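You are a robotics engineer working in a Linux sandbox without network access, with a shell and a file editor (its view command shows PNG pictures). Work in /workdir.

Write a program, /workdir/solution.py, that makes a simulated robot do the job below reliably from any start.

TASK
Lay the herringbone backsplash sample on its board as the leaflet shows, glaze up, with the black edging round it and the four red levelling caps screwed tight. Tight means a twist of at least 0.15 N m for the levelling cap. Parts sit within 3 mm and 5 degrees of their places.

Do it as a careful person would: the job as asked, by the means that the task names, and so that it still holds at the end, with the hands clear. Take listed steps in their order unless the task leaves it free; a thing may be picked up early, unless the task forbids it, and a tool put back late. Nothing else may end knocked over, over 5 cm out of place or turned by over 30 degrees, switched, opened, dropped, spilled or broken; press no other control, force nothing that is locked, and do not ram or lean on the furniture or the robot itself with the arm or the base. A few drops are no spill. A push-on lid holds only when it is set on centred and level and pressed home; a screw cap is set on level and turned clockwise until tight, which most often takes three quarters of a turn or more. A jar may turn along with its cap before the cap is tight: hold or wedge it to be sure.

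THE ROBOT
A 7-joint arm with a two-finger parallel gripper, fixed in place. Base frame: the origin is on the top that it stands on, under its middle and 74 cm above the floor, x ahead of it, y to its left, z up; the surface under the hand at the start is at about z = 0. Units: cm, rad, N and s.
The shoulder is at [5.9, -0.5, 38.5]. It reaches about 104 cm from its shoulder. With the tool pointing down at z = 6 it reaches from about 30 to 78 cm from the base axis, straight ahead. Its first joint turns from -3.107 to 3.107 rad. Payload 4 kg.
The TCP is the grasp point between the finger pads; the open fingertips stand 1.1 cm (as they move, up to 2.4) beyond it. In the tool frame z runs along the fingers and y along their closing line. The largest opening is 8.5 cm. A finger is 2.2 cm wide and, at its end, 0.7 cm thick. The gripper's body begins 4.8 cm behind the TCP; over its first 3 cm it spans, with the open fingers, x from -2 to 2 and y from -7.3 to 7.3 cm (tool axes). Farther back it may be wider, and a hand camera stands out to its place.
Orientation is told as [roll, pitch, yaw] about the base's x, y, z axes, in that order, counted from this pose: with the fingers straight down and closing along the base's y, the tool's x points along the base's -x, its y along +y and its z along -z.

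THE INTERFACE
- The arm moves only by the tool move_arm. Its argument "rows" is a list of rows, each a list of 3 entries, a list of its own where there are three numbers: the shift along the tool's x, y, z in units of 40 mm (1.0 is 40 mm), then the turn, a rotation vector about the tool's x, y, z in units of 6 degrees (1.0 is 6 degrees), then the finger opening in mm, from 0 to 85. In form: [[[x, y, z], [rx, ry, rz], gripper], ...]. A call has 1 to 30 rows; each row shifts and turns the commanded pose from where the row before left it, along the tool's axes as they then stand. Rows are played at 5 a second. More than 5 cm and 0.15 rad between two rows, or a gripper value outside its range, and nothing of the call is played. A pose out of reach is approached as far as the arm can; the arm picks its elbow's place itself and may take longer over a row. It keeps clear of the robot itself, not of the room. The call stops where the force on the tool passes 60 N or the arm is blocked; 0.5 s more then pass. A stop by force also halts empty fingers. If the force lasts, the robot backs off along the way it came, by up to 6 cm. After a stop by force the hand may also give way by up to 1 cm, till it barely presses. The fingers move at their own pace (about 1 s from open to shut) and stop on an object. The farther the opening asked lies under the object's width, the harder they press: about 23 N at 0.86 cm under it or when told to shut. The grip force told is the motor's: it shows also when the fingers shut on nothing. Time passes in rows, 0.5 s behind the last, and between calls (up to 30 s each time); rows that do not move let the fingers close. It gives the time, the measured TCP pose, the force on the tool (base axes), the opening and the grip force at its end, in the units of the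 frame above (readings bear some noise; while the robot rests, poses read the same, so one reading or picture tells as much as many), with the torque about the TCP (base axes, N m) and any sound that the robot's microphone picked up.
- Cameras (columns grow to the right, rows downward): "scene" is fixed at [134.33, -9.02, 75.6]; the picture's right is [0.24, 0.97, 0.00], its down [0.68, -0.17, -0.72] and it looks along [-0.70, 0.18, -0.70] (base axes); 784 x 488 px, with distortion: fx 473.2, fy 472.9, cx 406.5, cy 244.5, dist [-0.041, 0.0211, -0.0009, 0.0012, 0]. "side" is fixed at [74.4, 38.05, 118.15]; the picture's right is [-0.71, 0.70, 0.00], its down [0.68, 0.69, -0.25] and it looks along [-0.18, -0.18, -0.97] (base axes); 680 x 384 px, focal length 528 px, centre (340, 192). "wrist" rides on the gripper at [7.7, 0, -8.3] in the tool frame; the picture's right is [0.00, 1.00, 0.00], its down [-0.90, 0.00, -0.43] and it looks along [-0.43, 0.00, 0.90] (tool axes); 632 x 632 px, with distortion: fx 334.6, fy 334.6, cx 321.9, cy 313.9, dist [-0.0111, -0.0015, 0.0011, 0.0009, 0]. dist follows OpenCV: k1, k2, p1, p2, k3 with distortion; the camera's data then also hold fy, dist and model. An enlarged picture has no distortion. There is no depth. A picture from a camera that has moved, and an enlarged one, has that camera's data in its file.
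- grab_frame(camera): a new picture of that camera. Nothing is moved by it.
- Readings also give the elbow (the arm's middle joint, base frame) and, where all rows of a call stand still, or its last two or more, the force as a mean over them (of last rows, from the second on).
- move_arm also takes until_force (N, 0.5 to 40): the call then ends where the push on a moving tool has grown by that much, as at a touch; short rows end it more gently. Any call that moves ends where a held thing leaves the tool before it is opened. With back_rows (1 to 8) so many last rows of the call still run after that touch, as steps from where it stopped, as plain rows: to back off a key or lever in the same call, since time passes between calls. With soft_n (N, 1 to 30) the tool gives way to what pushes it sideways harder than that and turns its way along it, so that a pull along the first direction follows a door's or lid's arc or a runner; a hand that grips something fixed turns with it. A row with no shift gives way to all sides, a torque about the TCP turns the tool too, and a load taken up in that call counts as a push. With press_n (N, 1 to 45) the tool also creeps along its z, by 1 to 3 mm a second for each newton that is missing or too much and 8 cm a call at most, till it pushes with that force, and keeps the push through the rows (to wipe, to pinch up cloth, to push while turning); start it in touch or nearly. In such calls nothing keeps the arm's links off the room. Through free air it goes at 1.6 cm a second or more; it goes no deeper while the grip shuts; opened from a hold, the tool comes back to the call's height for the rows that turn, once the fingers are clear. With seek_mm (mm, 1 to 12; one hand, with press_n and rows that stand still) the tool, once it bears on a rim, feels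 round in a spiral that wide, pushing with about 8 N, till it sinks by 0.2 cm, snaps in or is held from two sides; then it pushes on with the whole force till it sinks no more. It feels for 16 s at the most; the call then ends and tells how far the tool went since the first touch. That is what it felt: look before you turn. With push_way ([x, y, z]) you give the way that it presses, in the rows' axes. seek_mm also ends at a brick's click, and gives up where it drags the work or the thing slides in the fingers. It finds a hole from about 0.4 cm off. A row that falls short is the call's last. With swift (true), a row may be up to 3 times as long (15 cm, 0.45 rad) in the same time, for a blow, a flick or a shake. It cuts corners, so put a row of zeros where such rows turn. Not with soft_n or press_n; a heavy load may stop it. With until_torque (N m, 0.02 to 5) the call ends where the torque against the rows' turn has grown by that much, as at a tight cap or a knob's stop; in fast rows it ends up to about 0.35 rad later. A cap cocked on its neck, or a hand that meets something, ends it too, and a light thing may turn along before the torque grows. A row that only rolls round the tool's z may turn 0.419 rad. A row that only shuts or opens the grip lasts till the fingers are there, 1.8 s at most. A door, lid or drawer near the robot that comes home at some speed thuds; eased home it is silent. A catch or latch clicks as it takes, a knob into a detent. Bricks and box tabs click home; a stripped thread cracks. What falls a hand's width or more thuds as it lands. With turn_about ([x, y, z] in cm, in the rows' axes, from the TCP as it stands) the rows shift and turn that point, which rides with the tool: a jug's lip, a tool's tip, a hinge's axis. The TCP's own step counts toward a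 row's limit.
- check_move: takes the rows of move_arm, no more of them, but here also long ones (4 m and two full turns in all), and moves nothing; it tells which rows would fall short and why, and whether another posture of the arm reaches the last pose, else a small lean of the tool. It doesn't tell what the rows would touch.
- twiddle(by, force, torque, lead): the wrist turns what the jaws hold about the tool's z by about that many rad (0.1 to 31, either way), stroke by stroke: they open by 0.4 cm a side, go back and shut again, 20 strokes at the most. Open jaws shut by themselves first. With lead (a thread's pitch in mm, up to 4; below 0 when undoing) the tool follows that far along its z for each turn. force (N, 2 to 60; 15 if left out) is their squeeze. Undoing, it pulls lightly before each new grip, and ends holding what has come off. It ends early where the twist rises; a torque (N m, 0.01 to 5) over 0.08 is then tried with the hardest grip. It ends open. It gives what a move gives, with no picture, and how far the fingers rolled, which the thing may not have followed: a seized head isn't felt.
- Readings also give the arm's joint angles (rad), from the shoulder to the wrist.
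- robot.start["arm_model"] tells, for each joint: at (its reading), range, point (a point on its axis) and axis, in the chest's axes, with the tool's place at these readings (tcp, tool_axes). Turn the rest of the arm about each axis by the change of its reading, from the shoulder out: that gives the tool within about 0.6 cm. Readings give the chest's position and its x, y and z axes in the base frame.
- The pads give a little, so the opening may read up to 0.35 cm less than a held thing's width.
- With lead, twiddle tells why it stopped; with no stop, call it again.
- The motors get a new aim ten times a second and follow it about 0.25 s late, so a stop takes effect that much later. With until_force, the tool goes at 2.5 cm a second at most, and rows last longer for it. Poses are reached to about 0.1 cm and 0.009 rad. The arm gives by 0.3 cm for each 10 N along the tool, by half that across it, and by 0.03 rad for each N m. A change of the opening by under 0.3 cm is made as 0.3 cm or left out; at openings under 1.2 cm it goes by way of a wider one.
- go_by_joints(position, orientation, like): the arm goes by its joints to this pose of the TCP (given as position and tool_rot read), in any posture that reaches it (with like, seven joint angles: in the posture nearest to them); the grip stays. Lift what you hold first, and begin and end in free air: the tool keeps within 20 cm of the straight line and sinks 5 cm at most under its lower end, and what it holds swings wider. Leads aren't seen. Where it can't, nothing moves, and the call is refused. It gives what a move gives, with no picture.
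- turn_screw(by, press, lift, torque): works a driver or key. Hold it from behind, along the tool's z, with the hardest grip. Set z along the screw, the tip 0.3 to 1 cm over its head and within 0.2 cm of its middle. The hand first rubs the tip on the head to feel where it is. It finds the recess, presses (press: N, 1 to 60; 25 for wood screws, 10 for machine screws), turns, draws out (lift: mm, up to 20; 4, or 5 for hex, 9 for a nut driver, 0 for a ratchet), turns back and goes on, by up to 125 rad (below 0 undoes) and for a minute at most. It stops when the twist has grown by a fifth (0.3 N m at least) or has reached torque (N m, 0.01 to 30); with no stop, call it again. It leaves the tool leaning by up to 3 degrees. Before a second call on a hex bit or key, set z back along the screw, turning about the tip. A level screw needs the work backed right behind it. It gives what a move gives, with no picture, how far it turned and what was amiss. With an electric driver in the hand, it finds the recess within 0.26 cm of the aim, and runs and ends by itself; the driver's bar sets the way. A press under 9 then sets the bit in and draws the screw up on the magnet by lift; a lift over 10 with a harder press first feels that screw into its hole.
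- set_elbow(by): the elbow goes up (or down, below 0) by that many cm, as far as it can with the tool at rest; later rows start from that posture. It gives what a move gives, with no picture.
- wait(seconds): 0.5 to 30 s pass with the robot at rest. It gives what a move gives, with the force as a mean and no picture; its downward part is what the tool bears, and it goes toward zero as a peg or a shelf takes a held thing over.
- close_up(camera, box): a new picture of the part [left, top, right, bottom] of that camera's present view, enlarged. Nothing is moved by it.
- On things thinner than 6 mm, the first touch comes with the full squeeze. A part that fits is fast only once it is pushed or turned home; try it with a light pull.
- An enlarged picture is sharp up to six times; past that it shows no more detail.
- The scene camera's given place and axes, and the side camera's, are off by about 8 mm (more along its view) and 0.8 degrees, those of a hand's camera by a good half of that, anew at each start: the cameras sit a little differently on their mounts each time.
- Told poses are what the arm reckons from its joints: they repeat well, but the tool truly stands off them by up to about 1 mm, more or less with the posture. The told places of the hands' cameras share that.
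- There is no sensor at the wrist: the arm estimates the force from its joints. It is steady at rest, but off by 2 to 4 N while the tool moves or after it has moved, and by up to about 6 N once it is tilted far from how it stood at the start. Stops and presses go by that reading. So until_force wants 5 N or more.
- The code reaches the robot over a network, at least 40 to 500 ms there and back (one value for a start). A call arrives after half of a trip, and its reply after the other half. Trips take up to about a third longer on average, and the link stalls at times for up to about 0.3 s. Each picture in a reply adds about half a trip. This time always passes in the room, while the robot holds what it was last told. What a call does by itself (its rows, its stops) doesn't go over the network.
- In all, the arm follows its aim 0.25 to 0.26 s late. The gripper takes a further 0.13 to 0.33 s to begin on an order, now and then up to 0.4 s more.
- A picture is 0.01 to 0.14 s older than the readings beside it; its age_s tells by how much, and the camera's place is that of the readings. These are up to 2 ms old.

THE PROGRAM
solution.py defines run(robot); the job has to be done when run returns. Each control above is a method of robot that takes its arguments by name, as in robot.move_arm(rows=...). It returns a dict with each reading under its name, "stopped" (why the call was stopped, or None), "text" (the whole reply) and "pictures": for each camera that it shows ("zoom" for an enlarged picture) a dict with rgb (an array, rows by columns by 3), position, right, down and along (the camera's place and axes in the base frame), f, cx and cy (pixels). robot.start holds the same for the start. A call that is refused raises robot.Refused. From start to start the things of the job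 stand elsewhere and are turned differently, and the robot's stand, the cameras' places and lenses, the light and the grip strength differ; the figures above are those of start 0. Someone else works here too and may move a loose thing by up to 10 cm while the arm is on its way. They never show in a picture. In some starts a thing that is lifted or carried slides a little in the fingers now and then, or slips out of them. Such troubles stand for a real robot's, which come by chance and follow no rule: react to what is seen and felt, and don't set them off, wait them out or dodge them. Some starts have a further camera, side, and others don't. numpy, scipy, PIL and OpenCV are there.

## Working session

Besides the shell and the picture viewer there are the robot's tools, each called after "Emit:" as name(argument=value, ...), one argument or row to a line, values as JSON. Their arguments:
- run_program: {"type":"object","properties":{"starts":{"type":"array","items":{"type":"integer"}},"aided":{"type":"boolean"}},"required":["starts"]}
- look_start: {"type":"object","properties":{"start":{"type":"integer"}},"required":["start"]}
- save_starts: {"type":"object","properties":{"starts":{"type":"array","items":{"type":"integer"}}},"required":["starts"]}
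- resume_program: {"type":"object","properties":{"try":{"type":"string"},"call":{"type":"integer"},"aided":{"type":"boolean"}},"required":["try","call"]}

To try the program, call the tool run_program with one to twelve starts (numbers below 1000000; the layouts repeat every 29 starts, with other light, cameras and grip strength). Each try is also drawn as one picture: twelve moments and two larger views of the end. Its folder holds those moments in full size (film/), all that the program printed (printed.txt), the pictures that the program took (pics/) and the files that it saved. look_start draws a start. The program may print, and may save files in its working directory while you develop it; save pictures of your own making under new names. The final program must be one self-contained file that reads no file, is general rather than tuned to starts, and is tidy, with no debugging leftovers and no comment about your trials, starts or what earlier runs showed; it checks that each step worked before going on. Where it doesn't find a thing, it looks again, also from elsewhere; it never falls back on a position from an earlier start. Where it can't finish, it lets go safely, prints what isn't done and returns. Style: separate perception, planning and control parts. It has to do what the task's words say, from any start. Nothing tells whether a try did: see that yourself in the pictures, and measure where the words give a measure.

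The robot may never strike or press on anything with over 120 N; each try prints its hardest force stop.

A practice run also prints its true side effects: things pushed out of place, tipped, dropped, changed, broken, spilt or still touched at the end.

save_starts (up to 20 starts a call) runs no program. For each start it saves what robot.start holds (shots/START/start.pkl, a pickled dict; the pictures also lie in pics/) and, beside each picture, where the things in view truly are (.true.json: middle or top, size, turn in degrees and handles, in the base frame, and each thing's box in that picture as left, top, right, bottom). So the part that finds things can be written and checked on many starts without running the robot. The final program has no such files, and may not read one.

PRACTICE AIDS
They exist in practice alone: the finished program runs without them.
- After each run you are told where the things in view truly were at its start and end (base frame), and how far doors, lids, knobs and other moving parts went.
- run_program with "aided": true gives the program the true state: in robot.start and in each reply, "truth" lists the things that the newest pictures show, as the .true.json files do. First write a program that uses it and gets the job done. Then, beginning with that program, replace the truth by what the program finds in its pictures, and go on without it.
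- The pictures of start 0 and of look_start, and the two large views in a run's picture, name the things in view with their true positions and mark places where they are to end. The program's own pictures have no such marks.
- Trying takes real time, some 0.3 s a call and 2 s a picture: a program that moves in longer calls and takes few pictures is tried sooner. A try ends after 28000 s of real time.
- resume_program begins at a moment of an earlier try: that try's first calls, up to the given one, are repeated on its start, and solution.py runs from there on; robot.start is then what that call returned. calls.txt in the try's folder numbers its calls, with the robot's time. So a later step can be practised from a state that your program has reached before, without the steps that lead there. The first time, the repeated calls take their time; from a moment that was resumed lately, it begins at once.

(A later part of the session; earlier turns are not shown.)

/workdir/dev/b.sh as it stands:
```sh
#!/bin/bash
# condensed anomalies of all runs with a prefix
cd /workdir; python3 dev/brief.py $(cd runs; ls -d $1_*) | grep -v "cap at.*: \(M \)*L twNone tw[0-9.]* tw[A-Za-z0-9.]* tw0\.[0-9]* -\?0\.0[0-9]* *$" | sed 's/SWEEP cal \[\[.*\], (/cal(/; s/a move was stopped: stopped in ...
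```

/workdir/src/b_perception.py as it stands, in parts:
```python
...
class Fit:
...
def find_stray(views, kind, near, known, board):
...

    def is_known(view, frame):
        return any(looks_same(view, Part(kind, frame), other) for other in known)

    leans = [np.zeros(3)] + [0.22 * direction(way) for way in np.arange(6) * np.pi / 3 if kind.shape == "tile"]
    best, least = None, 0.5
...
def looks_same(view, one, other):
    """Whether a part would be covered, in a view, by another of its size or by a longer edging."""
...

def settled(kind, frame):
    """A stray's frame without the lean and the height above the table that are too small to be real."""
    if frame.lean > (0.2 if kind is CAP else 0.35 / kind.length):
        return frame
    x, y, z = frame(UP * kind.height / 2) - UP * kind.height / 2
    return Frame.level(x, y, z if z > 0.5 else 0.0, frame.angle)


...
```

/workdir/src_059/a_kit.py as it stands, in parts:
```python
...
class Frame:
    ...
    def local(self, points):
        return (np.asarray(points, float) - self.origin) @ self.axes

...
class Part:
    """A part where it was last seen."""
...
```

```bash
cd /workdir; python3 - <<'E'
p='src/b_perception.py'
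s=open(p).read()
s=s.replace('''    def is_known(view, frame):
        return any(looks_same(view, Part(kind, frame), other) for other in known)
''','''    def is_known(view, frame):
        seen = Part(kind, frame)
        return any(looks_same(view, seen, other) or runs_along(seen, other) for other in known)
''')
s=s.replace('''def settled(kind, frame):''','''def runs_along(one, other):
    """Whether an edging lies on the line of another, seen from above, so that it may be just a stretch of that."""
    along, across, _ = other.frame.local(one.frame.origin)
    return (one.kind.shape == other.kind.shape == "edging" and abs(along) < other.kind.length / 2
            and abs(across) < 1.0 and abs(np.sin(one.frame.angle - other.frame.angle)) < 0.1)


def settled(kind, frame):''')
open(p,'w').write(s)
E
python3 dev/build.py; cat src/d_control.py; sed -n 1,256p src/a_kit.py
```

```text
2514 lines
# ======================================================================================================
# Control
# ======================================================================================================

TOUCH = 6.0
PRESS = 7.0
PROOF_TWIST = CAP_TIGHT + 0.05
FINAL_TWIST = 3 * CAP_TIGHT


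class Hindered(Exception):
    """A step did not go as planned; the message tells how."""


TROUBLES = (Hindered, ValueError, cv2.error)  # the latter two come from fits to pictures that show too little


class Arm:
    """The robot's arm, hand and cameras.

    Rows count from the commanded pose, so `aim` keeps track of it. Each wrist picture sets it afresh,
    which makes the moves that follow relative to what that picture shows.
    """
    UNTURNED = np.diag([-1.0, 1.0, -1.0])

    def __init__(self, robot):
        self.robot, self.reading = robot, robot.start
        self.opening = WIDEST
        self.camera_error = np.zeros(6)
        self.mount, self.offset, self._mountings = None, np.zeros(3), []
        self._learn_mount(View(robot.start["pictures"]["wrist"]))
        self.aim = self.pose

    @property
    def pose(self):
        axes = Rotation.from_euler("xyz", self.reading["tool_rot"]).as_matrix() @ self.UNTURNED
        return Frame(axes, self.reading["position"] + self.offset)

    @property
    def width(self):
        return self.reading["gripper_width"]

    @property
    def is_contorted(self):
        """Whether the elbow has sunk, or the wrist is wound up, straight or bent the other way round."""
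        _, _, elbow, _, forearm, wrist, hand = self.reading["joint angles"]
        return wrist < 0.1 or abs(forearm) > 1.6 or abs(elbow) > 1.4 or abs(hand) > 3.0

    def is_at_aim(self, distance, turn):
        miss = self.aim.inverse() * self.pose
        return np.linalg.norm(miss.origin) < distance and Rotation.from_matrix(miss.axes).magnitude() < turn

    def _do(self, control, **arguments):
        try:
            reply = getattr(self.robot, control)(**arguments)
        except self.robot.Refused as refusal:
            raise Hindered(f"{control} was refused: {refusal}") from None
        if "position" in reply:
            self.reading = reply
        return reply

    def _learn_mount(self, view):
        """The told camera's place on the tool, and the offset between the told places of the two."""
        self._mountings.append((self.pose.axes, view.told.axes, view.told.origin - self.reading["position"]))
        tools, cameras, shifts = (np.array(column) for column in zip(*self._mountings))
        matrix = np.vstack([np.hstack([tool, np.eye(3)[:, :2]]) for tool in tools] + [0.3 * np.eye(5)[3:]])
        solution = np.linalg.lstsq(matrix, np.append(shifts, [0, 0]), rcond=None)[0]
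        turn = Rotation.from_matrix(tools.transpose(0, 2, 1) @ cameras).mean()
        self.mount, self.offset = Frame(turn.as_matrix(), solution[:3]), np.append(solution[3:], 0)

    def look(self):
        """A wrist picture with the hand masked out."""
        view = View(self._do("grab_frame", camera="wrist")["pictures"]["wrist"])
        self._learn_mount(view)
        view.camera = view.told.nudged(self.camera_error)
        self.aim = view.tool = view.told * self.mount.inverse()
        return view.without(*map(view.tool, hand_solids(self.width)))

    def look_closely(self, point):
        """A wrist picture of the surroundings of a point, enlarged."""
        view = self.look()
        pixel, depth = view.project(point)
        half = 2.6 * view.focal[0] / max(depth, 8)
        middle = np.clip(pixel, half, np.array(view.open.shape[::-1]) - half)
        box = np.concatenate([middle - half, middle + half]).astype(int).tolist()
        enlarged = View(self._do("close_up", camera="wrist", box=box)["pictures"]["zoom"])
        enlarged.camera = view.camera * view.told.inverse() * enlarged.told
        return enlarged

    def look_from_room(self):
        return View(self._do("grab_frame", camera="scene")["pictures"]["scene"])

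    def _play(self, poses, stride, turn, **options):
        """Goes through the poses on straight ways. Gives the reason if it was stopped."""
        stops = [coordinates(pose) for pose in (self.aim, *poses)]
        way = np.vstack([stops[0], *(between(a, b, stride, turn)[1:] for a, b in zip(stops, stops[1:]))])
        frames = [hand_pose(row[:3], *row[3:]) for row in way]
        steps = [before.inverse() * after for before, after in zip(frames, frames[1:])]
        rows = [[(step.origin / 4).tolist(), (Rotation.from_matrix(step.axes).as_rotvec() / np.radians(6)).tolist(),
                 self.opening * 10] for step in steps]
        for first in range(0, len(rows), 30):
            stopped = self._do("move_arm", rows=rows[first:first + 30], **options)["stopped"]
            if stopped:
                self.aim = self.pose
                return stopped
        self.aim = poses[-1]
        return None

    def move(self, *poses, stride=4.0):
        """Moves through free air."""
        stopped = self._play(poses, stride, 0.13)
        if not self.is_at_aim(0.25, 0.03):
            self._do("wait", seconds=1.0)
        arrived = not stopped and self.is_at_aim(1.8, 0.1)
        if not self.is_at_aim(0.25, 0.03):
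            self.aim = self.pose
        if not arrived:
            raise Hindered(f"a move was stopped: {stopped or 'it fell short'}")

    def feel(self, *poses, stride=0.5):
        """Moves slowly and stops at a touch. Tells whether there was one."""
        return self._play(poses, stride, 0.05, until_force=TOUCH) is not None

    def settle(self, pose, points):
        """Corrects the pose till these points, which ride with the tool, stand where they should in plan.

        Every move ends a little off, and a picture's place tells best by how much.
        """
        for _ in range(6):
            self.look()
            if np.abs(pose.local(self.aim(points)) - points)[:, :2].max() < 0.07 or self.feel(pose):
                return

    def drag(self, *poses, stride=0.8):
        """Moves while pressing downward on what the fingertips touch."""
        stopped = self._play(poses, stride, 0.04, press_n=PRESS, push_way=(-UP @ self.aim.axes).tolist())
        self.aim = self.pose
        if stopped:
            raise Hindered(f"a slide was stopped: {stopped}")

    def seek(self):
        """Feels round for the spot where the held part sinks."""
        self._do("move_arm", rows=[[[0, 0, 0], [0, 0, 0], self.opening * 10]] * 3, press_n=PRESS + 1, seek_mm=6)
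        self.aim = self.pose

    def swing(self, pose, posture):
        """Goes to a pose by the joints, so that the arm takes up that posture."""
        turn = Rotation.from_matrix(pose.axes @ self.UNTURNED).as_euler("xyz")
        stopped = self._do("go_by_joints", position=(pose.origin - self.offset).tolist(), orientation=turn.tolist(),
                           like=posture)["stopped"]
        self.aim = self.pose
        if stopped:
            raise Hindered(f"a move was stopped: {stopped}")

    def raise_elbow(self):
        if abs(self.reading["joint angles"][2]) > 0.4:
            self._do("set_elbow", by=20)
            self.aim = self.pose

    def set_fingers(self, opening):
        if abs(opening - self.opening) > 0.05:
            self.opening = float(np.clip(opening, 0, WIDEST))
            self._do("move_arm", rows=[[[0, 0, 0], [0, 0, 0], self.opening * 10]])

    def grip(self, part):
        self.set_fingers(part.grip_width - 1.5)

    def holds(self, part):
        return -0.45 < self.width - part.grip_width < 0.3

    def twist(self, angle, torque):
        """Turns the cap between the fingers, clockwise if the angle is above 0, and lets go.

        Gives how far the fingers turned before the twist rose to the torque, or None if it never did.
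        """
        reply = self._do("twiddle", by=angle, torque=torque, lead=float(np.copysign(CAP_LEAD_MM, angle)))
        self.aim, self.opening = self.pose, self.width
        return abs(reply["fingers rolled"]) if "rose" in (reply["stopped"] or "") else None

    def unwind(self):
        """Turns the hand back from the end of its joint's range, where twisting leaves it."""
        step = self.reading["joint angles"][6] / 10 / np.radians(6)
        self._do("move_arm", rows=[[[0, 0, 0], [0, 0, step], self.opening * 10]] * 10)
        self.aim = self.pose
        self.raise_elbow()

    def unscrew(self, cap):
        """Undoes the cap between the fingers, and draws it off its stud."""
        for _ in range(3):
            self.twist(-4 * np.pi, 2 * FINAL_TWIST)
            if self.holds(cap):
                self.grip(cap)
                self.feel(raised(self.aim, 1.5))
                break
        self.unwind()

    def screw_tight(self):
        """Runs the cap down, gives it a last firm turn, and tells whether it then stands the proof twist."""
        firm = tight = False
        for _ in range(9):
            turned = self.twist(4 * np.pi, PROOF_TWIST)
            if turned is None:
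                continue
            tight = firm and turned < 1.5
            if tight:
                break
            self.twist(0.8, FINAL_TWIST)
            firm = True
        self.unwind()
        return tight
"""Lays the herringbone backsplash sample: twelve tiles, three edgings and four levelling caps.

Lengths are in cm, angles in rad, forces in N. The parts of this file, in order: the kit, perception,
planning, control, and the job that ties them together.
"""
import copy
import itertools
from contextlib import suppress
from dataclasses import dataclass, field, replace
from operator import itemgetter

import cv2
import numpy as np
from scipy.optimize import least_squares, minimize
from scipy.sparse import csr_matrix
from scipy.sparse.csgraph import dijkstra
from scipy.spatial import cKDTree
from scipy.spatial.transform import Rotation

# ======================================================================================================
# The kit, the leaflet's steps and the hand's measures
# ======================================================================================================

UP = np.array([0.0, 0.0, 1.0])
QUARTER = np.pi / 2


@dataclass(frozen=True)
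class Kind:
    """A sort of part. Its own x runs along its length; its origin is the middle of its underside."""
    name: str
    shape: str
    colour: str
    length: float
    width: float
    height: float
    grip_width: float
    grip_height: float  # of the fingertips above the underside

    @property
    def turns(self):
        """The turns about the vertical that leave it looking the same."""
        count = 12 if self.shape == "cap" else 4 if self.length == self.width else 2
        return 2 * np.pi * np.arange(count) / count


WHITE = Kind("white tile", "tile", "white", 10.3, 4.9, 1.0, 4.9, 0.3)
GREEN = Kind("green tile", "tile", "green", 10.3, 4.9, 1.0, 4.9, 0.3)
WHITE_HALF = Kind("white half tile", "tile", "white", 4.9, 4.9, 1.0, 4.9, 0.3)
GREEN_HALF = Kind("green half tile", "tile", "green", 4.9, 4.9, 1.0, 4.9, 0.3)
LONG_EDGING = Kind("long edging", "edging", "black", 30.3, 1.4, 1.5, 1.4, 0.35)
SHORT_EDGING = Kind("short edging", "edging", "black", 21.5, 1.4, 1.5, 1.4, 0.35)
CAP = Kind("levelling cap", "cap", "red", 3.56, 3.56, 2.87, 2.6, 0.95)
TILES = (WHITE, GREEN, WHITE_HALF, GREEN_HALF)

GLAZE_FOOT = 0.36  # how far down a tile's sides the glaze reaches
EDGING_SHOULDER = 1.15  # the height at which the contour of its rounded top shows
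EDGING_PROFILE = ((0.7, 0), (0.7, 1.0), (0.495, 1.354), (0, 1.5), (-0.495, 1.354), (-0.7, 1.0), (-0.7, 0))
# The rolls with which an edging lies on one of its faces, counted the way round that is easier to undo.
EDGING_ROLLS = np.radians([0, 90, -90, 120, -120, 196.4, -196.4])
CAP_FLANGE = 0.5
CAP_LEAD_MM = 1.5
CAP_TIGHT = 0.15  # N m

# The board's frame has its origin in the middle of the tiled field, and y toward the long edging.
PITCH = 5.4
BED = 1.6
TILE_TOP = BED + 1.0
RIM_TOP = 2.2
RIM_WIDTH = 0.9
RIM_INSIDE = np.array([15.21, 11.56])  # half sizes
RIM_MIDDLE = np.array([0.0, 0.95])
SPACER_HEIGHT = 1.9  # of a spacer's middle; its top is level with the rim's
SPACER_RADIUS = 0.9
STUD_TOP, STUD_RADIUS = 4.2, 0.25
STUDS = np.array([[-1.5, 1], [1.5, 1], [-1.5, -1], [1.5, -1]]) * PITCH


@dataclass(frozen=True)
class Place:
    """Where a part belongs, in the board's frame."""
    kind: Kind
    x: float
    y: float
    angle: float = 0.0

    def __str__(self):
        return f"{self.kind.name} at ({self.x:.1f}, {self.y:.1f}) on the board"


def cell(kind, column, row):
    """A tile's place; columns count from the left, rows from the long edging. White tiles lie across."""
    return Place(kind, (column - 2) * PITCH, (1.5 - row) * PITCH, QUARTER if kind is WHITE else 0.0)


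LEAFLET_STEPS = (
    (cell(WHITE, 0, 1.5), cell(WHITE, 3, 2.5), cell(WHITE_HALF, 2, 3)),
    (cell(WHITE, 1, 0.5), cell(WHITE, 4, 1.5), cell(WHITE_HALF, 2, 0)),
    (cell(GREEN, 0.5, 3), cell(GREEN, 1.5, 2), cell(GREEN_HALF, 4, 3)),
    (cell(GREEN, 2.5, 1), cell(GREEN, 3.5, 0), cell(GREEN_HALF, 0, 0)),
    (Place(LONG_EDGING, 0, 11.75), Place(SHORT_EDGING, -14.45, 0.22, QUARTER),
     Place(SHORT_EDGING, 14.45, 0.22, QUARTER)),
    tuple(Place(CAP, x, y) for x, y in STUDS),
)
PLACES = tuple(itertools.chain(*LEAFLET_STEPS))


def spacer_places():
    """A spacer sits on each cell edge that no tile spans, save along the side without edging."""
    spanned = [(p.x, p.y) for p in PLACES if p.kind in (WHITE, GREEN)]
    edges = [((c - 2.5) * PITCH, (1.5 - r) * PITCH) for r in range(4) for c in range(6)]
    edges += [((c - 2) * PITCH, (2 - r) * PITCH) for r in range(4) for c in range(5)]
    return np.array([(*e, SPACER_HEIGHT) for e in edges if not any(np.allclose(e, s) for s in spanned)])


SPACERS = spacer_places()

# The leaflet is an A3 sheet that leans back on a stand. Its print, from the middle of its lower edge:
# middle across and up, width, height, darkness.
SHEET_WIDTH, SHEET_HEIGHT, SHEET_LEAN, STAND_DEPTH = 42.0, 29.7, np.radians(30), 19.0
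SHEET_PRINT = ((-0.3, 28.3, 38.5, 1.5, 0.5), (-15.1, 21.3, 7.4, 5.2, 0.65), (-5.1, 21.4, 7.4, 5.2, 0.2),
               (5.1, 21.4, 7.4, 5.2, 0.2), (15.1, 21.4, 7.4, 5.2, 0.35), (-15.1, 12.6, 7.4, 5.2, 0.4),
               (-5.1, 12.6, 7.4, 5.2, 0.45), (5.1, 12.6, 7.4, 5.2, 0.45), (-10.1, 4.6, 9.2, 6.4, 0.75),
               (10.1, 4.5, 9.0, 6.9, 0.75))

WIDEST = 8.5
FINGER_WIDTH, FINGER_THICKNESS = 2.2, 0.7


def fingertip(opening):
    """How far the fingertips stand beyond the TCP; their links swing on an arc as they open."""
    return np.sqrt(5.715 ** 2 - (opening / 2 - 0.55) ** 2) - 3.295


def wrap(angle):
    return (angle + np.pi) % (2 * np.pi) - np.pi


def direction(angle):
    return np.array([np.cos(angle), np.sin(angle), 0.0])


def box_corners(xs, ys, zs):
    return np.array(list(itertools.product(xs, ys, zs)), float)


@dataclass(frozen=True, eq=False)
class Frame:
    """A rigid pose: its axes as columns, and its origin."""
    axes: np.ndarray
    origin: np.ndarray

    @staticmethod
    def level(x, y, z=0.0, angle=0.0):
        c, s = np.cos(angle), np.sin(angle)
        return Frame(np.array([[c, -s, 0], [s, c, 0], [0, 0, 1.0]]), np.array([x, y, z], float))

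    @property
    def angle(self):
        return float(np.arctan2(-self.axes[0, 1], self.axes[1, 1]))

    @property
    def lean(self):
        return float(np.arccos(np.clip(self.axes[2, 2], -1, 1)))

    def __call__(self, points):
        return np.asarray(points, float) @ self.axes.T + self.origin

    def __mul__(self, other):
        return Frame(self.axes @ other.axes, self(other.origin))

    def local(self, points):
        return (np.asarray(points, float) - self.origin) @ self.axes

    def inverse(self):
        return Frame(self.axes.T, -self.origin @ self.axes)

    def nudged(self, change):
        """Shifted along, then turned about, its own axes: x, y, z and a rotation vector."""
        return self * Frame(Rotation.from_rotvec(change[3:]).as_matrix(), np.array(change[:3], float))


@dataclass(eq=False)
class Part:
    """A part where it was last seen."""
    kind: Kind
    frame: Frame
    score: float = 1.0  # how sure the sighting is; 0 once a view has not shown it there
    astray: bool = False  # it fell or missed its place, so it may lean or lie on other things
    failures: int = 0  # of attempts to move it
    roll: float = 0.0  # of an edging about its length, which its frame leaves out; None if it is not known

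    @property
    def is_toppled(self):
        return self.frame.lean > 0.1 if self.kind is CAP else self.roll != 0

    @property
    def is_upturned(self):
        return self.kind is CAP and self.frame.lean > 2.4

    @property
    def grip_width(self):
        """An upturned cap is taken by its flange, a rolled edging askew."""
        return CAP.width if self.is_upturned else self.kind.grip_width + 0.3 * (self.roll != 0)


def place_frame(board, place):
    return board * Frame.level(place.x, place.y, TILE_TOP if place.kind is CAP else BED, place.angle)


def part_corners(kind, margin=0.0):
    x, y = kind.length / 2 + margin, kind.width / 2 + margin
    return box_corners((-x, x), (-y, y), (0, kind.height))


def heights(kind, frame):
    """Of the corners of the box round a part."""
    return frame(part_corners(kind))[:, 2]


def rectangle_distance(frame, length, width, points):
    """Signed distance in plan from a rectangle about the frame's origin; below 0 inside."""
    excess = np.abs(frame.local(points)[..., :2]) - (length / 2, width / 2)
    return np.linalg.norm(np.maximum(excess, 0), axis=-1) + np.minimum(excess.max(axis=-1), 0)


def board_distance(board, points):
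    return rectangle_distance(board * Frame.level(*RIM_MIDDLE), *2 * (RIM_INSIDE + RIM_WIDTH), points)


def part_distance(part, points):
    if part.kind is CAP:
        return np.linalg.norm((points - part.frame(UP * CAP.height / 2))[..., :2], axis=-1) - CAP.width / 2
    return rectangle_distance(part.frame, part.kind.length, part.kind.width, points)


def cap_solids():
    """Points round a cap's flange, and round its body."""
    ring = np.array([direction(angle) for angle in np.linspace(0, 2 * np.pi, 20, endpoint=False)])
    return [np.vstack([ring * diameter / 2 + UP * z for z in ends])
            for diameter, ends in ((CAP.width, (0, CAP_FLANGE)), (CAP.grip_width, (CAP_FLANGE, CAP.height)))]


def edging_section(roll):
    """Points round an edging's section, at x = 0, as it lies with that roll."""
    points = Rotation.from_rotvec([roll, 0, 0]).apply([(0, y, z) for y, z in EDGING_PROFILE])
    return points - [0, (points[:, 1].min() + points[:, 1].max()) / 2, points[:, 2].min()]


def stand_corners(leaflet):
    """The leaflet's frame has its origin under the sheet's lower edge, and x toward the reader."""
    section = ((0, 0), (-SHEET_HEIGHT * np.sin(SHEET_LEAN), SHEET_HEIGHT * np.cos(SHEET_LEAN) + 0.2),
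               (-STAND_DEPTH, 0))
    return leaflet([(x, y, z) for y in (-SHEET_WIDTH / 2, SHEET_WIDTH / 2) for x, z in section])
```

Emit:
run_program(
  starts=[3062,3089,3091,3094,3095,3097,3098,3099,3071,3072],
)

```text
start 3062: the program ran to its end; ended at 1361 s after 492 calls; force stops 0; side effects: none; picture: runs/061_start3062/film.png
truly, at the start (base frame, cm): tile sample board middle [54.9, 17.4, 2.1], turned 135.0 degrees; white half tile middle [47.3, 42.0, 0.5], turned 139.0 degrees; white tile middle [82.7, 10.0, 0.5], turned 81.0 degrees; white tile middle [89.8, -0.2, 0.5], turned 157.0 degrees; white tile middle [75.4, 1.9, 0.5], turned 137.0 degrees; white tile middle [90.1, -17.9, 0.5], turned 128.0 degrees; white half tile middle [38.8, 30.9, 0.5], turned -42.0 degrees; green tile middle [69.7, -2.6, 0.5], turned 138.0 degrees; green half tile middle [58.9, 37.4, 0.5], turned -122.0 degrees; green tile middle [75.2, -15.1, 0.5], turned 144.0 degrees; green tile middle [62.3, -8.2, 0.5], turned 138.0 degrees; green half tile middle [21.9, 22.6, 0.5], turned 94.0 degrees; green tile middle [64.6, -23.6, 0.5], turned -145.0 degrees; short black edging middle [27.2, 39.4, 0.8], turned 141.0 degrees; short black edging middle [6.8, 45.9, 0.8], turned -56.0 degrees; long black edging middle [21.2, 45.0, 0.8], turned 140.0 degrees
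truly, at the end (base frame, cm): tile sample board middle [55.0, 17.4, 2.1], turned 135.0 degrees; white half tile middle [61.4, 23.7, 2.1], turned 134.0 degrees; white tile middle [55.6, 25.7, 2.1], turned 45.0 degrees; white tile middle [55.5, 10.4, 2.1], turned -135.0 degrees; white tile middle [63.3, 10.4, 2.1], turned -135.0 degrees; white tile middle [48.0, 25.7, 2.1], turned -136.0 degrees; white half tile middle [49.9, 12.3, 2.1], turned -46.0 degrees; green tile middle [59.5, 18.0, 2.1], turned 135.0 degrees; green half tile middle [53.8, 31.4, 2.1], turned -136.0 degrees; green tile middle [67.1, 18.0, 2.1], turned 135.0 degrees; green tile middle [44.2, 18.1, 2.1], turned 136.0 degrees; green half tile middle [57.5, 4.7, 2.1], turned 135.0 degrees; green tile middle [51.8, 18.1, 2.1], turned 136.0 degrees; short black edging middle [65.6, 7.5, 2.4], turned 135.0 degrees; short black edging middle [45.3, 28.2, 2.4], turned -45.0 degrees; long black edging middle [47.2, 9.8, 2.4], turned 45.0 degrees

start 3089: the program ran to its end; ended at 1320 s after 533 calls; force stops 0; side effects: none; picture: runs/061_start3089/film.png
truly, at the start (base frame, cm): tile sample board middle [53.8, 18.4, 2.1], turned 135.0 degrees; white half tile middle [45.5, 51.1, 0.5], turned 69.0 degrees; white tile middle [86.9, 8.9, 0.5], turned -37.0 degrees; white tile middle [97.7, -5.0, 0.5], turned -47.0 degrees; white tile middle [78.0, -0.1, 0.5], turned 139.0 degrees; white tile middle [94.0, -13.8, 0.5], turned 116.0 degrees; white half tile middle [42.9, 38.0, 0.5], turned 140.0 degrees; green tile middle [69.5, -1.9, 0.5], turned 133.0 degrees; green half tile middle [37.1, 34.0, 0.5], turned 126.0 degrees; green tile middle [81.3, -18.2, 0.5],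 turned -118.0 degrees; green tile middle [66.6, -8.7, 0.5], turned 133.0 degrees; green half tile middle [29.6, 27.2, 0.5], turned 121.0 degrees; green tile middle [71.0, -28.6, 0.5], turned 119.0 degrees; short black edging middle [26.9, 44.2, 0.8], turned 130.0 degrees; short black edging middle [14.5, 56.4, 0.8], turned 128.0 degrees; long black edging middle [18.7, 46.7, 0.8], turned 141.0 degrees
truly, at the end (base frame, cm): tile sample board middle [53.8, 18.5, 2.1], turned 135.0 degrees; white half tile middle [48.7, 13.4, 2.1], turned 44.0 degrees; white tile middle [54.5, 26.8, 2.1], turned 45.0 degrees; white tile middle [46.9, 26.7, 2.1], turned 45.0 degrees; white tile middle [62.2, 11.5, 2.1], turned -135.0 degrees; white tile middle [54.5, 11.5, 2.1], turned -135.0 degrees; white half tile middle [60.2, 24.8, 2.1], turned 136.0 degrees; green tile middle [50.7, 19.1, 2.1], turned 136.0 degrees; green half tile middle [52.6, 32.5, 2.1], turned 135.0 degrees; green tile middle [43.1, 19.1, 2.1], turned 135.0 degrees; green tile middle [65.9, 19.1, 2.1], turned 136.0 degrees; green half tile middle [56.3, 5.8, 2.1], turned 135.0 degrees; green tile middle [58.3, 19.1, 2.1], turned 135.0 degrees; short black edging middle [64.6, 8.8, 2.4], turned 135.0 degrees; short black edging middle [44.1, 29.3, 2.4], turned 135.0 degrees; long black edging middle [46.2, 10.8, 2.4], turned 45.0 degrees

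start 3091: the program ran to its end; ended at 1314 s after 467 calls; force stops 0; side effects: none; picture: runs/061_start3091/film.png
truly, at the start (base frame, cm): tile sample board middle [54.9, 17.4, 2.1], turned 135.0 degrees; white half tile middle [47.3, 42.0, 0.5], turned 139.0 degrees; white tile middle [82.7, 10.0, 0.5], turned 81.0 degrees; white tile middle [89.8, -0.2, 0.5], turned 157.0 degrees; white tile middle [75.4, 1.9, 0.5], turned 137.0 degrees; white tile middle [90.1, -17.9, 0.5], turned 128.0 degrees; white half tile middle [38.8, 30.9, 0.5], turned -42.0 degrees; green tile middle [69.7, -2.6, 0.5], turned 138.0 degrees; green half tile middle [58.9, 37.4, 0.5], turned -122.0 degrees; green tile middle [75.2, -15.1, 0.5], turned 144.0 degrees; green tile middle [62.3, -8.2, 0.5], turned 138.0 degrees; green half tile middle [21.9, 22.7, 0.5], turned 94.0 degrees; green tile middle [64.6, -23.6, 0.5], turned -145.0 degrees; short black edging middle [27.2, 39.4, 0.8], turned 141.0 degrees; short black edging middle [6.8, 45.9, 0.8], turned -56.0 degrees; long black edging middle [21.2, 45.0, 0.8], turned 140.0 degrees
truly, at the end (base frame, cm): tile sample board middle [55.0, 17.3, 2.1], turned 135.0 degrees; white half tile middle [61.4, 23.8, 2.1], turned 136.0 degrees; white tile middle [55.7, 25.7, 2.1], turned 45.0 degrees; white tile middle [55.7, 10.4, 2.1], turned -135.0 degrees; white tile middle [63.3, 10.4, 2.1], turned -135.0 degrees; white tile middle [48.0, 25.7, 2.1], turned -135.0 degrees; white half tile middle [49.9, 12.3, 2.1], turned -45.0 degrees; green tile middle [59.5, 18.0, 2.1], turned 134.0 degrees; green half tile middle [53.7, 31.4, 2.1], turned -135.0 degrees; green tile middle [67.1, 17.9, 2.1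], turned 135.0 degrees; green tile middle [44.2, 18.0, 2.1], turned 134.0 degrees; green half tile middle [57.5, 4.7, 2.1], turned 135.0 degrees; green tile middle [51.8, 18.0, 2.1], turned 135.0 degrees; short black edging middle [65.6, 7.6, 2.4], turned 135.0 degrees; short black edging middle [45.2, 28.0, 2.4], turned -45.0 degrees; long black edging middle [47.3, 9.7, 2.4], turned 45.0 degrees

start 3094: the program ran to its end; ended at 1447 s after 577 calls; force stops 0; side effects: none; picture: runs/061_start3094/film.png
truly, at the start (base frame, cm): tile sample board middle [59.5, 15.8, 2.1], turned -137.0 degrees; white half tile middle [48.0, 39.2, 0.5], turned 161.0 degrees; white tile middle [89.9, 2.7, 0.5], turned 139.0 degrees; white tile middle [101.8, -8.7, 0.5], turned 127.0 degrees; white tile middle [79.3, -0.1, 0.5], turned 131.0 degrees; white tile middle [92.3, -13.2, 0.5], turned 133.0 degrees; white half tile middle [36.2, 30.6, 0.5], turned -46.0 degrees; green tile middle [70.8, -4.2, 0.5], turned -39.0 degrees; green half tile middle [44.9, 25.9, 0.5], turned -44.0 degrees; green tile middle [89.9, -26.8, 0.5], turned 14.0 degrees; green tile middle [65.3, -12.5, 0.5], turned 124.0 degrees; green half tile middle [33.0, 22.0, 0.5], turned -51.0 degrees; green tile middle [61.8, -30.7, 0.5], turned -23.0 degrees; short black edging middle [32.8, 34.6, 0.8], turned 133.0 degrees; short black edging middle [33.4, 40.2, 0.8], turned 135.0 degrees; long black edging middle [29.0, 41.6, 0.8], turned 137.0 degrees
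truly, at the end (base frame, cm): tile sample board middle [59.5, 15.8, 2.1], turned -136.0 degrees; white half tile middle [53.3, 22.4, 2.1], turned 133.0 degrees; white tile middle [51.3, 16.7, 2.1], turned 133.0 degrees; white tile middle [51.0, 9.1, 2.1], turned 133.0 degrees; white tile middle [66.7, 24.0, 2.1], turned 134.0 degrees; white tile middle [66.5, 16.3, 2.1], turned 134.0 degrees; white half tile middle [64.5, 10.6, 2.1], turned -46.0 degrees; green tile middle [59.0, 20.4, 2.1], turned 44.0 degrees; green half tile middle [72.3, 18.1, 2.1], turned 42.0 degrees; green tile middle [58.5, 5.0, 2.1], turned 43.0 degrees; green tile middle [58.8, 12.7, 2.1], turned -137.0 degrees; green half tile middle [45.5, 14.9, 2.1], turned -46.0 degrees; green tile middle [59.1, 27.9, 2.1], turned 43.0 degrees; short black edging middle [69.6, 26.3, 2.4], turned 44.0 degrees; short black edging middle [48.6, 6.4, 2.4], turned 43.0 degrees; long black edging middle [67.0, 8.0, 2.4], turned 133.0 degrees

start 3095: the program ran to its end; ended at 1314 s after 467 calls; force stops 0; side effects: none; picture: runs/061_start3095/film.png
truly, at the start (base frame, cm): tile sample board middle [48.3, 24.5, 2.1], turned 134.0 degrees; white half tile middle [37.2, 46.7, 0.5], turned 128.0 degrees; white tile middle [74.7, 17.1, 0.5], turned 121.0 degrees; white tile middle [84.2, 7.8, 0.5], turned 134.0 degrees; white tile middle [69.3, 10.6, 0.5], turned 126.0 degrees; white tile middle [76.3, -8.2, 0.5], turned -131.0 degrees; white half tile middle [31.6, 41.7, 0.5], turned -123.0 degrees; green tile middle [64.4, 5.2, 0.5], turned 137.0 degrees; green half tile middle [25.5, 35.4, 0.5], turned 46.0 degrees; green tile middle [90.8, -1.2, 0.5], turned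 -153.0 degrees; green tile middle [59.6, -5.1, 0.5], turned 39.0 degrees; green half tile middle [14.2, 30.4, 0.5], turned -70.0 degrees; green tile middle [50.8, -19.5, 0.5], turned -139.0 degrees; short black edging middle [15.6, 44.9, 0.8], turned 127.0 degrees; short black edging middle [13.7, 50.8, 0.8], turned 132.0 degrees; long black edging middle [15.3, 59.5, 0.8], turned 134.0 degrees
truly, at the end (base frame, cm): tile sample board middle [48.3, 24.5, 2.1], turned 134.0 degrees; white half tile middle [43.2, 19.5, 2.1], turned 134.0 degrees; white tile middle [48.8, 17.5, 2.1], turned -136.0 degrees; white tile middle [41.5, 32.9, 2.1], turned -136.0 degrees; white tile middle [49.2, 32.8, 2.1], turned -136.0 degrees; white tile middle [56.5, 17.3, 2.1], turned -136.0 degrees; white half tile middle [54.9, 30.8, 2.1], turned -136.0 degrees; green tile middle [52.8, 25.1, 2.1], turned 133.0 degrees; green half tile middle [47.4, 38.5, 2.1], turned 44.0 degrees; green tile middle [37.6, 25.3, 2.1], turned 134.0 degrees; green tile middle [60.4, 24.9, 2.1], turned -46.0 degrees; green half tile middle [50.7, 11.8, 2.1], turned -47.0 degrees; green tile middle [45.2, 25.2, 2.1], turned 134.0 degrees; short black edging middle [38.8, 35.4, 2.4], turned 134.0 degrees; short black edging middle [58.8, 14.5, 2.4], turned 134.0 degrees; long black edging middle [40.5, 17.0, 2.4], turned 44.0 degrees

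start 3097: the program ran to its end; ended at 1319 s after 457 calls; force stops 0; side effects: none; picture: runs/061_start3097/film.png
truly, at the start (base frame, cm): tile sample board middle [49.5, 28.1, 2.1], turned 122.0 degrees; white half tile middle [40.2, 51.3, 0.5], turned 130.0 degrees; white tile middle [77.0, 16.1, 0.5], turned 138.0 degrees; white tile middle [85.4, 5.4, 0.5], turned -61.0 degrees; white tile middle [70.4, 11.6, 0.5], turned 136.0 degrees; white tile middle [77.8, 1.4, 0.5], turned 135.0 degrees; white half tile middle [32.3, 47.5, 0.5], turned 131.0 degrees; green tile middle [62.3, 4.4, 0.5], turned 155.0 degrees; green half tile middle [28.5, 39.1, 0.5], turned 133.0 degrees; green tile middle [75.1, -11.9, 0.5], turned 129.0 degrees; green tile middle [51.0, -13.6, 0.5], turned -83.0 degrees; green half tile middle [22.1, 33.9, 0.5], turned 129.0 degrees; green tile middle [64.1, -23.6, 0.5], turned 63.0 degrees; short black edging middle [20.8, 51.3, 0.8], turned 136.0 degrees; short black edging middle [12.7, 53.9, 0.8], turned 144.0 degrees; long black edging middle [12.4, 63.7, 0.8], turned -54.0 degrees
truly, at the end (base frame, cm): tile sample board middle [49.6, 28.1, 2.1], turned 122.0 degrees; white half tile middle [57.3, 32.8, 2.1], turned 121.0 degrees; white tile middle [48.6, 21.1, 2.1], turned -147.0 degrees; white tile middle [44.7, 37.7, 2.1], turned 32.0 degrees; white tile middle [52.1, 36.0, 2.1], turned -148.0 degrees; white tile middle [56.1, 19.4, 2.1], turned -148.0 degrees; white half tile middle [43.5, 24.3, 2.1], turned 122.0 degrees; green tile middle [61.5, 25.9, 2.1], turned 121.0 degrees; green half tile middle [49.1, 15.1, 2.1], turned 33.0 degrees; green tile middle [54.1, 27.7, 2.1],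 turned 121.0 degrees; green tile middle [46.7, 29.5, 2.1], turned 121.0 degrees; green half tile middle [51.6, 42.0, 2.1], turned 122.0 degrees; green tile middle [39.3, 31.2, 2.1], turned 121.0 degrees; short black edging middle [57.8, 16.1, 2.4], turned 122.0 degrees; short black edging middle [42.6, 40.8, 2.4], turned 122.0 degrees; long black edging middle [40.4, 22.3, 2.4], turned -148.0 degrees

start 3098: the program ran to its end; ended at 1316 s after 531 calls; force stops 0; side effects: none; picture: runs/061_start3098/film.png
truly, at the start (base frame, cm): tile sample board middle [47.9, 28.9, 2.1], turned 44.0 degrees; white half tile middle [41.1, 49.9, 0.5], turned 112.0 degrees; white tile middle [70.7, 19.8, 0.5], turned 151.0 degrees; white tile middle [84.6, 9.8, 0.5], turned -3.0 degrees; white tile middle [58.0, -16.4, 0.5], turned 30.0 degrees; white tile middle [84.6, -5.1, 0.5], turned 131.0 degrees; white half tile middle [27.5, 66.5, 0.5], turned 44.0 degrees; green tile middle [60.9, 1.8, 0.5], turned -103.0 degrees; green half tile middle [27.2, 41.9, 0.5], turned 111.0 degrees; green tile middle [74.4, 3.6, 0.5], turned 127.0 degrees; green tile middle [49.7, -12.3, 0.5], turned 48.0 degrees; green half tile middle [20.8, 36.6, 0.5], turned 123.0 degrees; green tile middle [72.6, -8.4, 0.5], turned 128.0 degrees; short black edging middle [22.5, 49.9, 0.8], turned 127.0 degrees; short black edging middle [16.2, 52.7, 0.8], turned 139.0 degrees; long black edging middle [13.4, 61.8, 0.8], turned -41.0 degrees
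truly, at the end (base frame, cm): tile sample board middle [47.9, 28.9, 2.1], turned 44.0 degrees; white half tile middle [42.9, 34.1, 2.1], turned 134.0 degrees; white tile middle [40.8, 20.7, 2.1], turned 134.0 degrees; white tile middle [40.9, 28.4, 2.1], turned -46.0 degrees; white tile middle [56.1, 28.2, 2.1], turned -46.0 degrees; white tile middle [56.3, 35.8, 2.1], turned 134.0 degrees; white half tile middle [54.2, 22.4, 2.1], turned 44.0 degrees; green tile middle [48.6, 32.1, 2.1], turned -136.0 degrees; green half tile middle [35.1, 26.6, 2.1], turned 135.0 degrees; green tile middle [48.5, 24.5, 2.1], turned -136.0 degrees; green tile middle [48.7, 39.7, 2.1], turned 44.0 degrees; green half tile middle [62.0, 30.0, 2.1], turned 135.0 degrees; green tile middle [48.4, 16.8, 2.1], turned -136.0 degrees; short black edging middle [58.7, 38.6, 2.4], turned 44.0 degrees; short black edging middle [37.9, 18.4, 2.4], turned 44.0 degrees; long black edging middle [40.4, 36.8, 2.4], turned -46.0 degrees

start 3099: the program ran to its end; ended at 1618 s after 672 calls; force stops 1, the hardest at 60 N; side effects: none; picture: runs/061_start3099/film.png
truly, at the start (base frame, cm): tile sample board middle [58.1, 20.5, 2.1], turned 139.0 degrees; white half tile middle [68.1, 36.6, 0.5], turned -48.0 degrees; white tile middle [86.0, 11.2, 0.5], turned 128.0 degrees; white tile middle [96.6, -2.2, 0.5], turned 149.0 degrees; white tile middle [78.8, 7.4, 0.5], turned 137.0 degrees; white tile middle [86.2, -6.7, 0.5], turned 127.0 degrees; white half tile middle [41.6, 42.4, 0.5], turned 72.0 degrees; green tile middle [75.1, 0.0, 0.5], turned 136.0 degrees; green half tile middle [51.0, 46.4, 0.5], turned 122.0 degrees; green tile middle [54.5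, -18.9, 0.5], turned 3.0 degrees; green tile middle [68.9, -8.3, 0.5], turned 121.0 degrees; green half tile middle [35.7, 31.5, 0.5], turned -115.0 degrees; green tile middle [74.9, -22.3, 0.5], turned -135.0 degrees; short black edging middle [33.4, 45.3, 0.8], turned 128.0 degrees; short black edging middle [27.4, 50.5, 0.8], turned 137.0 degrees; long black edging middle [27.9, 55.9, 0.8], turned 135.0 degrees
truly, at the end (base frame, cm): tile sample board middle [58.1, 20.5, 2.1], turned 139.0 degrees; white half tile middle [64.1, 27.3, 2.1], turned -41.0 degrees; white tile middle [50.6, 28.3, 2.1], turned -132.0 degrees; white tile middle [59.2, 13.6, 2.1], turned -131.0 degrees; white tile middle [66.9, 14.1, 2.1], turned -131.0 degrees; white tile middle [58.3, 28.8, 2.1], turned -132.0 degrees; white half tile middle [53.3, 15.2, 2.1], turned 48.0 degrees; green tile middle [70.2, 22.0, 2.1], turned 139.0 degrees; green half tile middle [56.0, 34.5, 2.1], turned 139.0 degrees; green tile middle [62.6, 21.5, 2.1], turned -42.0 degrees; green tile middle [54.9, 21.0, 2.1], turned 139.0 degrees; green half tile middle [61.5, 8.1, 2.1], turned -132.0 degrees; green tile middle [47.3, 20.5, 2.1], turned 138.0 degrees; short black edging middle [47.7, 30.6, 2.4], turned 139.0 degrees; short black edging middle [69.4, 11.5, 2.4], turned 139.0 degrees; long black edging middle [51.0, 12.4, 2.4], turned 49.0 degrees

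start 3071: the program ran to its end; ended at 1256 s after 454 calls; force stops 0; side effects: none; picture: runs/061_start3071/film.png
truly, at the start (base frame, cm): tile sample board middle [50.1, 2.8, 2.1], turned 89.0 degrees; white half tile middle [58.7, 25.1, 0.5], turned 111.0 degrees; white tile middle [63.6, -21.0, 0.5], turned 94.0 degrees; white tile middle [64.6, -37.6, 0.5], turned 106.0 degrees; white tile middle [55.6, -21.8, 0.5], turned 93.0 degrees; white tile middle [55.3, -35.4, 0.5], turned 91.0 degrees; white half tile middle [50.1, 24.9, 0.5], turned 89.0 degrees; green tile middle [47.8, -20.5, 0.5], turned 88.0 degrees; green half tile middle [31.9, 35.5, 0.5], turned 119.0 degrees; green tile middle [26.7, -24.2, 0.5], turned -63.0 degrees; green tile middle [40.2, -26.5, 0.5], turned 98.0 degrees; green half tile middle [39.1, 26.2, 0.5], turned 80.0 degrees; green tile middle [28.4, -42.0, 0.5], turned 100.0 degrees; short black edging middle [58.7, 42.7, 0.8], turned 100.0 degrees; short black edging middle [59.5, 52.4, 0.8], turned -90.0 degrees; long black edging middle [30.8, 47.6, 0.8], turned -84.0 degrees
truly, at the end (base frame, cm): tile sample board middle [50.1, 2.8, 2.1], turned 89.0 degrees; white half tile middle [59.2, 2.6, 2.1], turned 89.0 degrees; white tile middle [51.3, 13.6, 2.1], turned 178.0 degrees; white tile middle [50.9, -8.0, 2.1], turned 178.0 degrees; white tile middle [45.6, -2.5, 2.1], turned 179.0 degrees; white tile middle [56.5, 8.1, 2.1], turned 178.0 degrees; white half tile middle [42.9, 3.0, 2.1], turned 89.0 degrees; green tile middle [43.1, 11.0, 2.1], turned -91.0 degrees; green half tile middle [59.3, 13.5, 2.1], turned 89.0 degrees; green tile middle [58.9, -5.4, 2.1], turned -92.0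 degrees; green tile middle [48.4, 5.5, 2.1], turned -91.0 degrees; green half tile middle [42.7, -7.8, 2.1], turned 90.0 degrees; green tile middle [53.7, 0.0, 2.1], turned -90.0 degrees; short black edging middle [50.5, -11.7, 2.4], turned 89.0 degrees; short black edging middle [51.1, 17.3, 2.4], turned -91.0 degrees; long black edging middle [39.3, 3.1, 2.4], turned -1.0 degrees

start 3072: the program ran to its end; ended at 1161 s after 446 calls; force stops 0; side effects: none; picture: runs/061_start3072/film.png
truly, at the start (base frame, cm): tile sample board middle [48.6, 6.4, 2.1], turned 92.0 degrees; white half tile middle [66.7, 34.2, 0.5], turned -104.0 degrees; white tile middle [68.5, -12.0, 0.5], turned -77.0 degrees; white tile middle [65.4, -38.1, 0.5], turned 85.0 degrees; white tile middle [57.8, -20.8, 0.5], turned -125.0 degrees; white tile middle [58.3, -37.0, 0.5], turned 90.0 degrees; white half tile middle [66.0, 15.6, 0.5], turned 97.0 degrees; green tile middle [46.4, -22.4, 0.5], turned 88.0 degrees; green half tile middle [32.2, 35.8, 0.5], turned -175.0 degrees; green tile middle [45.8, -38.7, 0.5], turned 23.0 degrees; green tile middle [39.0, -23.1, 0.5], turned 81.0 degrees; green half tile middle [40.8, 27.3, 0.5], turned -80.0 degrees; green tile middle [25.9, -35.1, 0.5], turned 179.0 degrees; short black edging middle [52.4, 40.9, 0.8], turned 89.0 degrees; short black edging middle [52.0, 45.5, 0.8], turned 98.0 degrees; long black edging middle [54.1, 53.9, 0.8], turned -98.0 degrees
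truly, at the end (base frame, cm): tile sample board middle [48.6, 6.4, 2.1], turned 92.0 degrees; white half tile middle [41.4, 6.1, 2.1], turned -88.0 degrees; white tile middle [44.4, 0.8, 2.1], turned 2.0 degrees; white tile middle [54.7, 12.0, 2.1], turned -178.0 degrees; white tile middle [49.2, 17.3, 2.1], turned -178.0 degrees; white tile middle [50.0, -4.4, 2.1], turned -178.0 degrees; white half tile middle [57.7, 6.7, 2.1], turned 93.0 degrees; green tile middle [52.4, 3.8, 2.1], turned -87.0 degrees; green half tile middle [42.0, -4.7, 2.1], turned -177.0 degrees; green tile middle [58.0, -1.4, 2.1], turned -88.0 degrees; green tile middle [41.2, 14.2, 2.1], turned -88.0 degrees; green half tile middle [57.2, 17.5, 2.1], turned -88.0 degrees; green tile middle [46.8, 9.0, 2.1], turned -88.0 degrees; short black edging middle [48.7, 20.9, 2.4], turned 92.0 degrees; short black edging middle [49.9, -8.0, 2.4], turned 92.0 degrees; long black edging middle [37.8, 6.0, 2.4], turned 2.0 degrees
```

```bash
cd /workdir; cp -r src src_061; bash dev/b.sh 061 420
```

```text
== 061_start3062 t1360 cal(55.60 17.99 -0.00|134.9), 327] 
#289 t552 long edging at (0.0, 11.8): {new short edging(6.73 45.80 -0.00)} {gone short edging(6.72 45.86 -0.00)} L 0.489 0.059 NUDGE#322 0.489 -0.01 -0.01 
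== 061_start3071 t1256 cal(51.03 2.87 -0.00|88.8), 277] 
#65 t135 white half tile at (0.0, -8.1): L BOARD? SLIP TRACE#78 stray (52.16 -0.05 2.27|152.6 lean0.124) L 0.030 
== 061_start3072 t1161 cal(49.55 6.49 -0.00|92.2), 321] 
== 061_start3089 t1320 cal(54.43 19.21 0.00|135.0), 332] 
#354 t578 short edging at (14.4, 0.2): M L 0.119 0.499 NUDGE#398 0.499 -0.03 -0.05 
== 061_start3091 t1313 cal(55.59 17.91 -0.00|134.9), 333] 
== 061_start3094 t1447 cal(58.74 16.51 0.00|-136.5), 330] 
#78 t154 white half tile at (0.0, -8.1): L !#87[the part did not lie between the fingers as it should] {new white half tile(49.05 31.36 -0.00)} L 0.020 
#110 t206 white tile at (-5.4, 5.4): S {new white tile(73.61 -21.65 -0.00)} {gone white tile(72.61 -22.21 0.00)} L -0.02 
#142 t265 white tile at (10.8, 0.0): S L SLIP TRACE#165 stray (76.79 1.74 -0.00|123.3) L 0.010 
#184 t346 white half tile at (0.0, 8.1): L SLIP TRACE#195 stray (35.97 30.55 -0.00|43.2) L -0.01 
#536 t1263 cap at (8.1, -5.4): M L twNone tw6.12 twNone tw1.18 0.029
== 061_start3095 t1313 cal(49.11 25.07 -0.00|134.0), 346] 
== 061_start3097 t1318 cal(50.47 28.55 0.00|121.7), 331] 
#172 t329 green tile at (-2.7, -2.7): L SLIP TRACE#182 stray (75.25 -11.94 -0.00|129.2) L 0.015 
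== 061_start3098 t1316 cal(48.48 28.30 0.00|44.1), 350] 
#228 t396 green tile at (2.7, 2.7): L SLIP TRACE#238 stray (60.89 1.80 -0.00|76.1) L -0.02 
#309 t524 long edging at (0.0, 11.8): L 0.099 0.509 NUDGE#349 0.489 -0.05 -0.03 
== 061_start3099 t1618 cal(58.68 21.35 0.00|138.7), 342] 
#30 t53 white tile at (-10.8, 0.0): L SLIP TRACE#40 stray (78.79 7.68 -0.00|135.2) L -0.01 
#146 t269 white tile at (10.8, 0.0): {new white tile(88.43 6.77 -0.00)} M SWEEP S L SLIP TRACE#197 stray (76.97 4.14 0.00|136.0) L 0.017 
#238 t442 green tile at (-8.1, -8.1): L 0.337 !#258[the part does not sit in its place] TRACE#258 stray (70.52 21.71 2.02|138.8 lean0.111) NUDGE#263 0.407 !#277[a slide was stopped: stopped in row 1: the force on the tool passed it] TRACE#277 stray (70.10 22.13 1.54|138.8 lean0.020) NUDGE#282 0.017 -0.01 
#293 t534 green tile at (-2.7, -2.7): L !#303[the part slipped out] PUTBACK !#304[the part slipped out] TRACE#304 stray (62.06 21.68 2.06|137.1 lean0.023) NUDGE#308 -0.00 -0.01 
#322 t588 green half tile at (10.8, -8.1): L 0.390 !#343[the part does not sit in its place] TRACE#343 stray (56.02 34.66 1.89|138.6 lean0.102) NUDGE#348 0.520 0.000 
#458 t800 short edging at (-14.4, 0.2): L SLIP TRACE#468 stray None stray (30.30 48.22 0.00|47.1) M TRACE#497 stray (29.30 49.32 -0.00|47.7) L -0.04 -0.03 
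```

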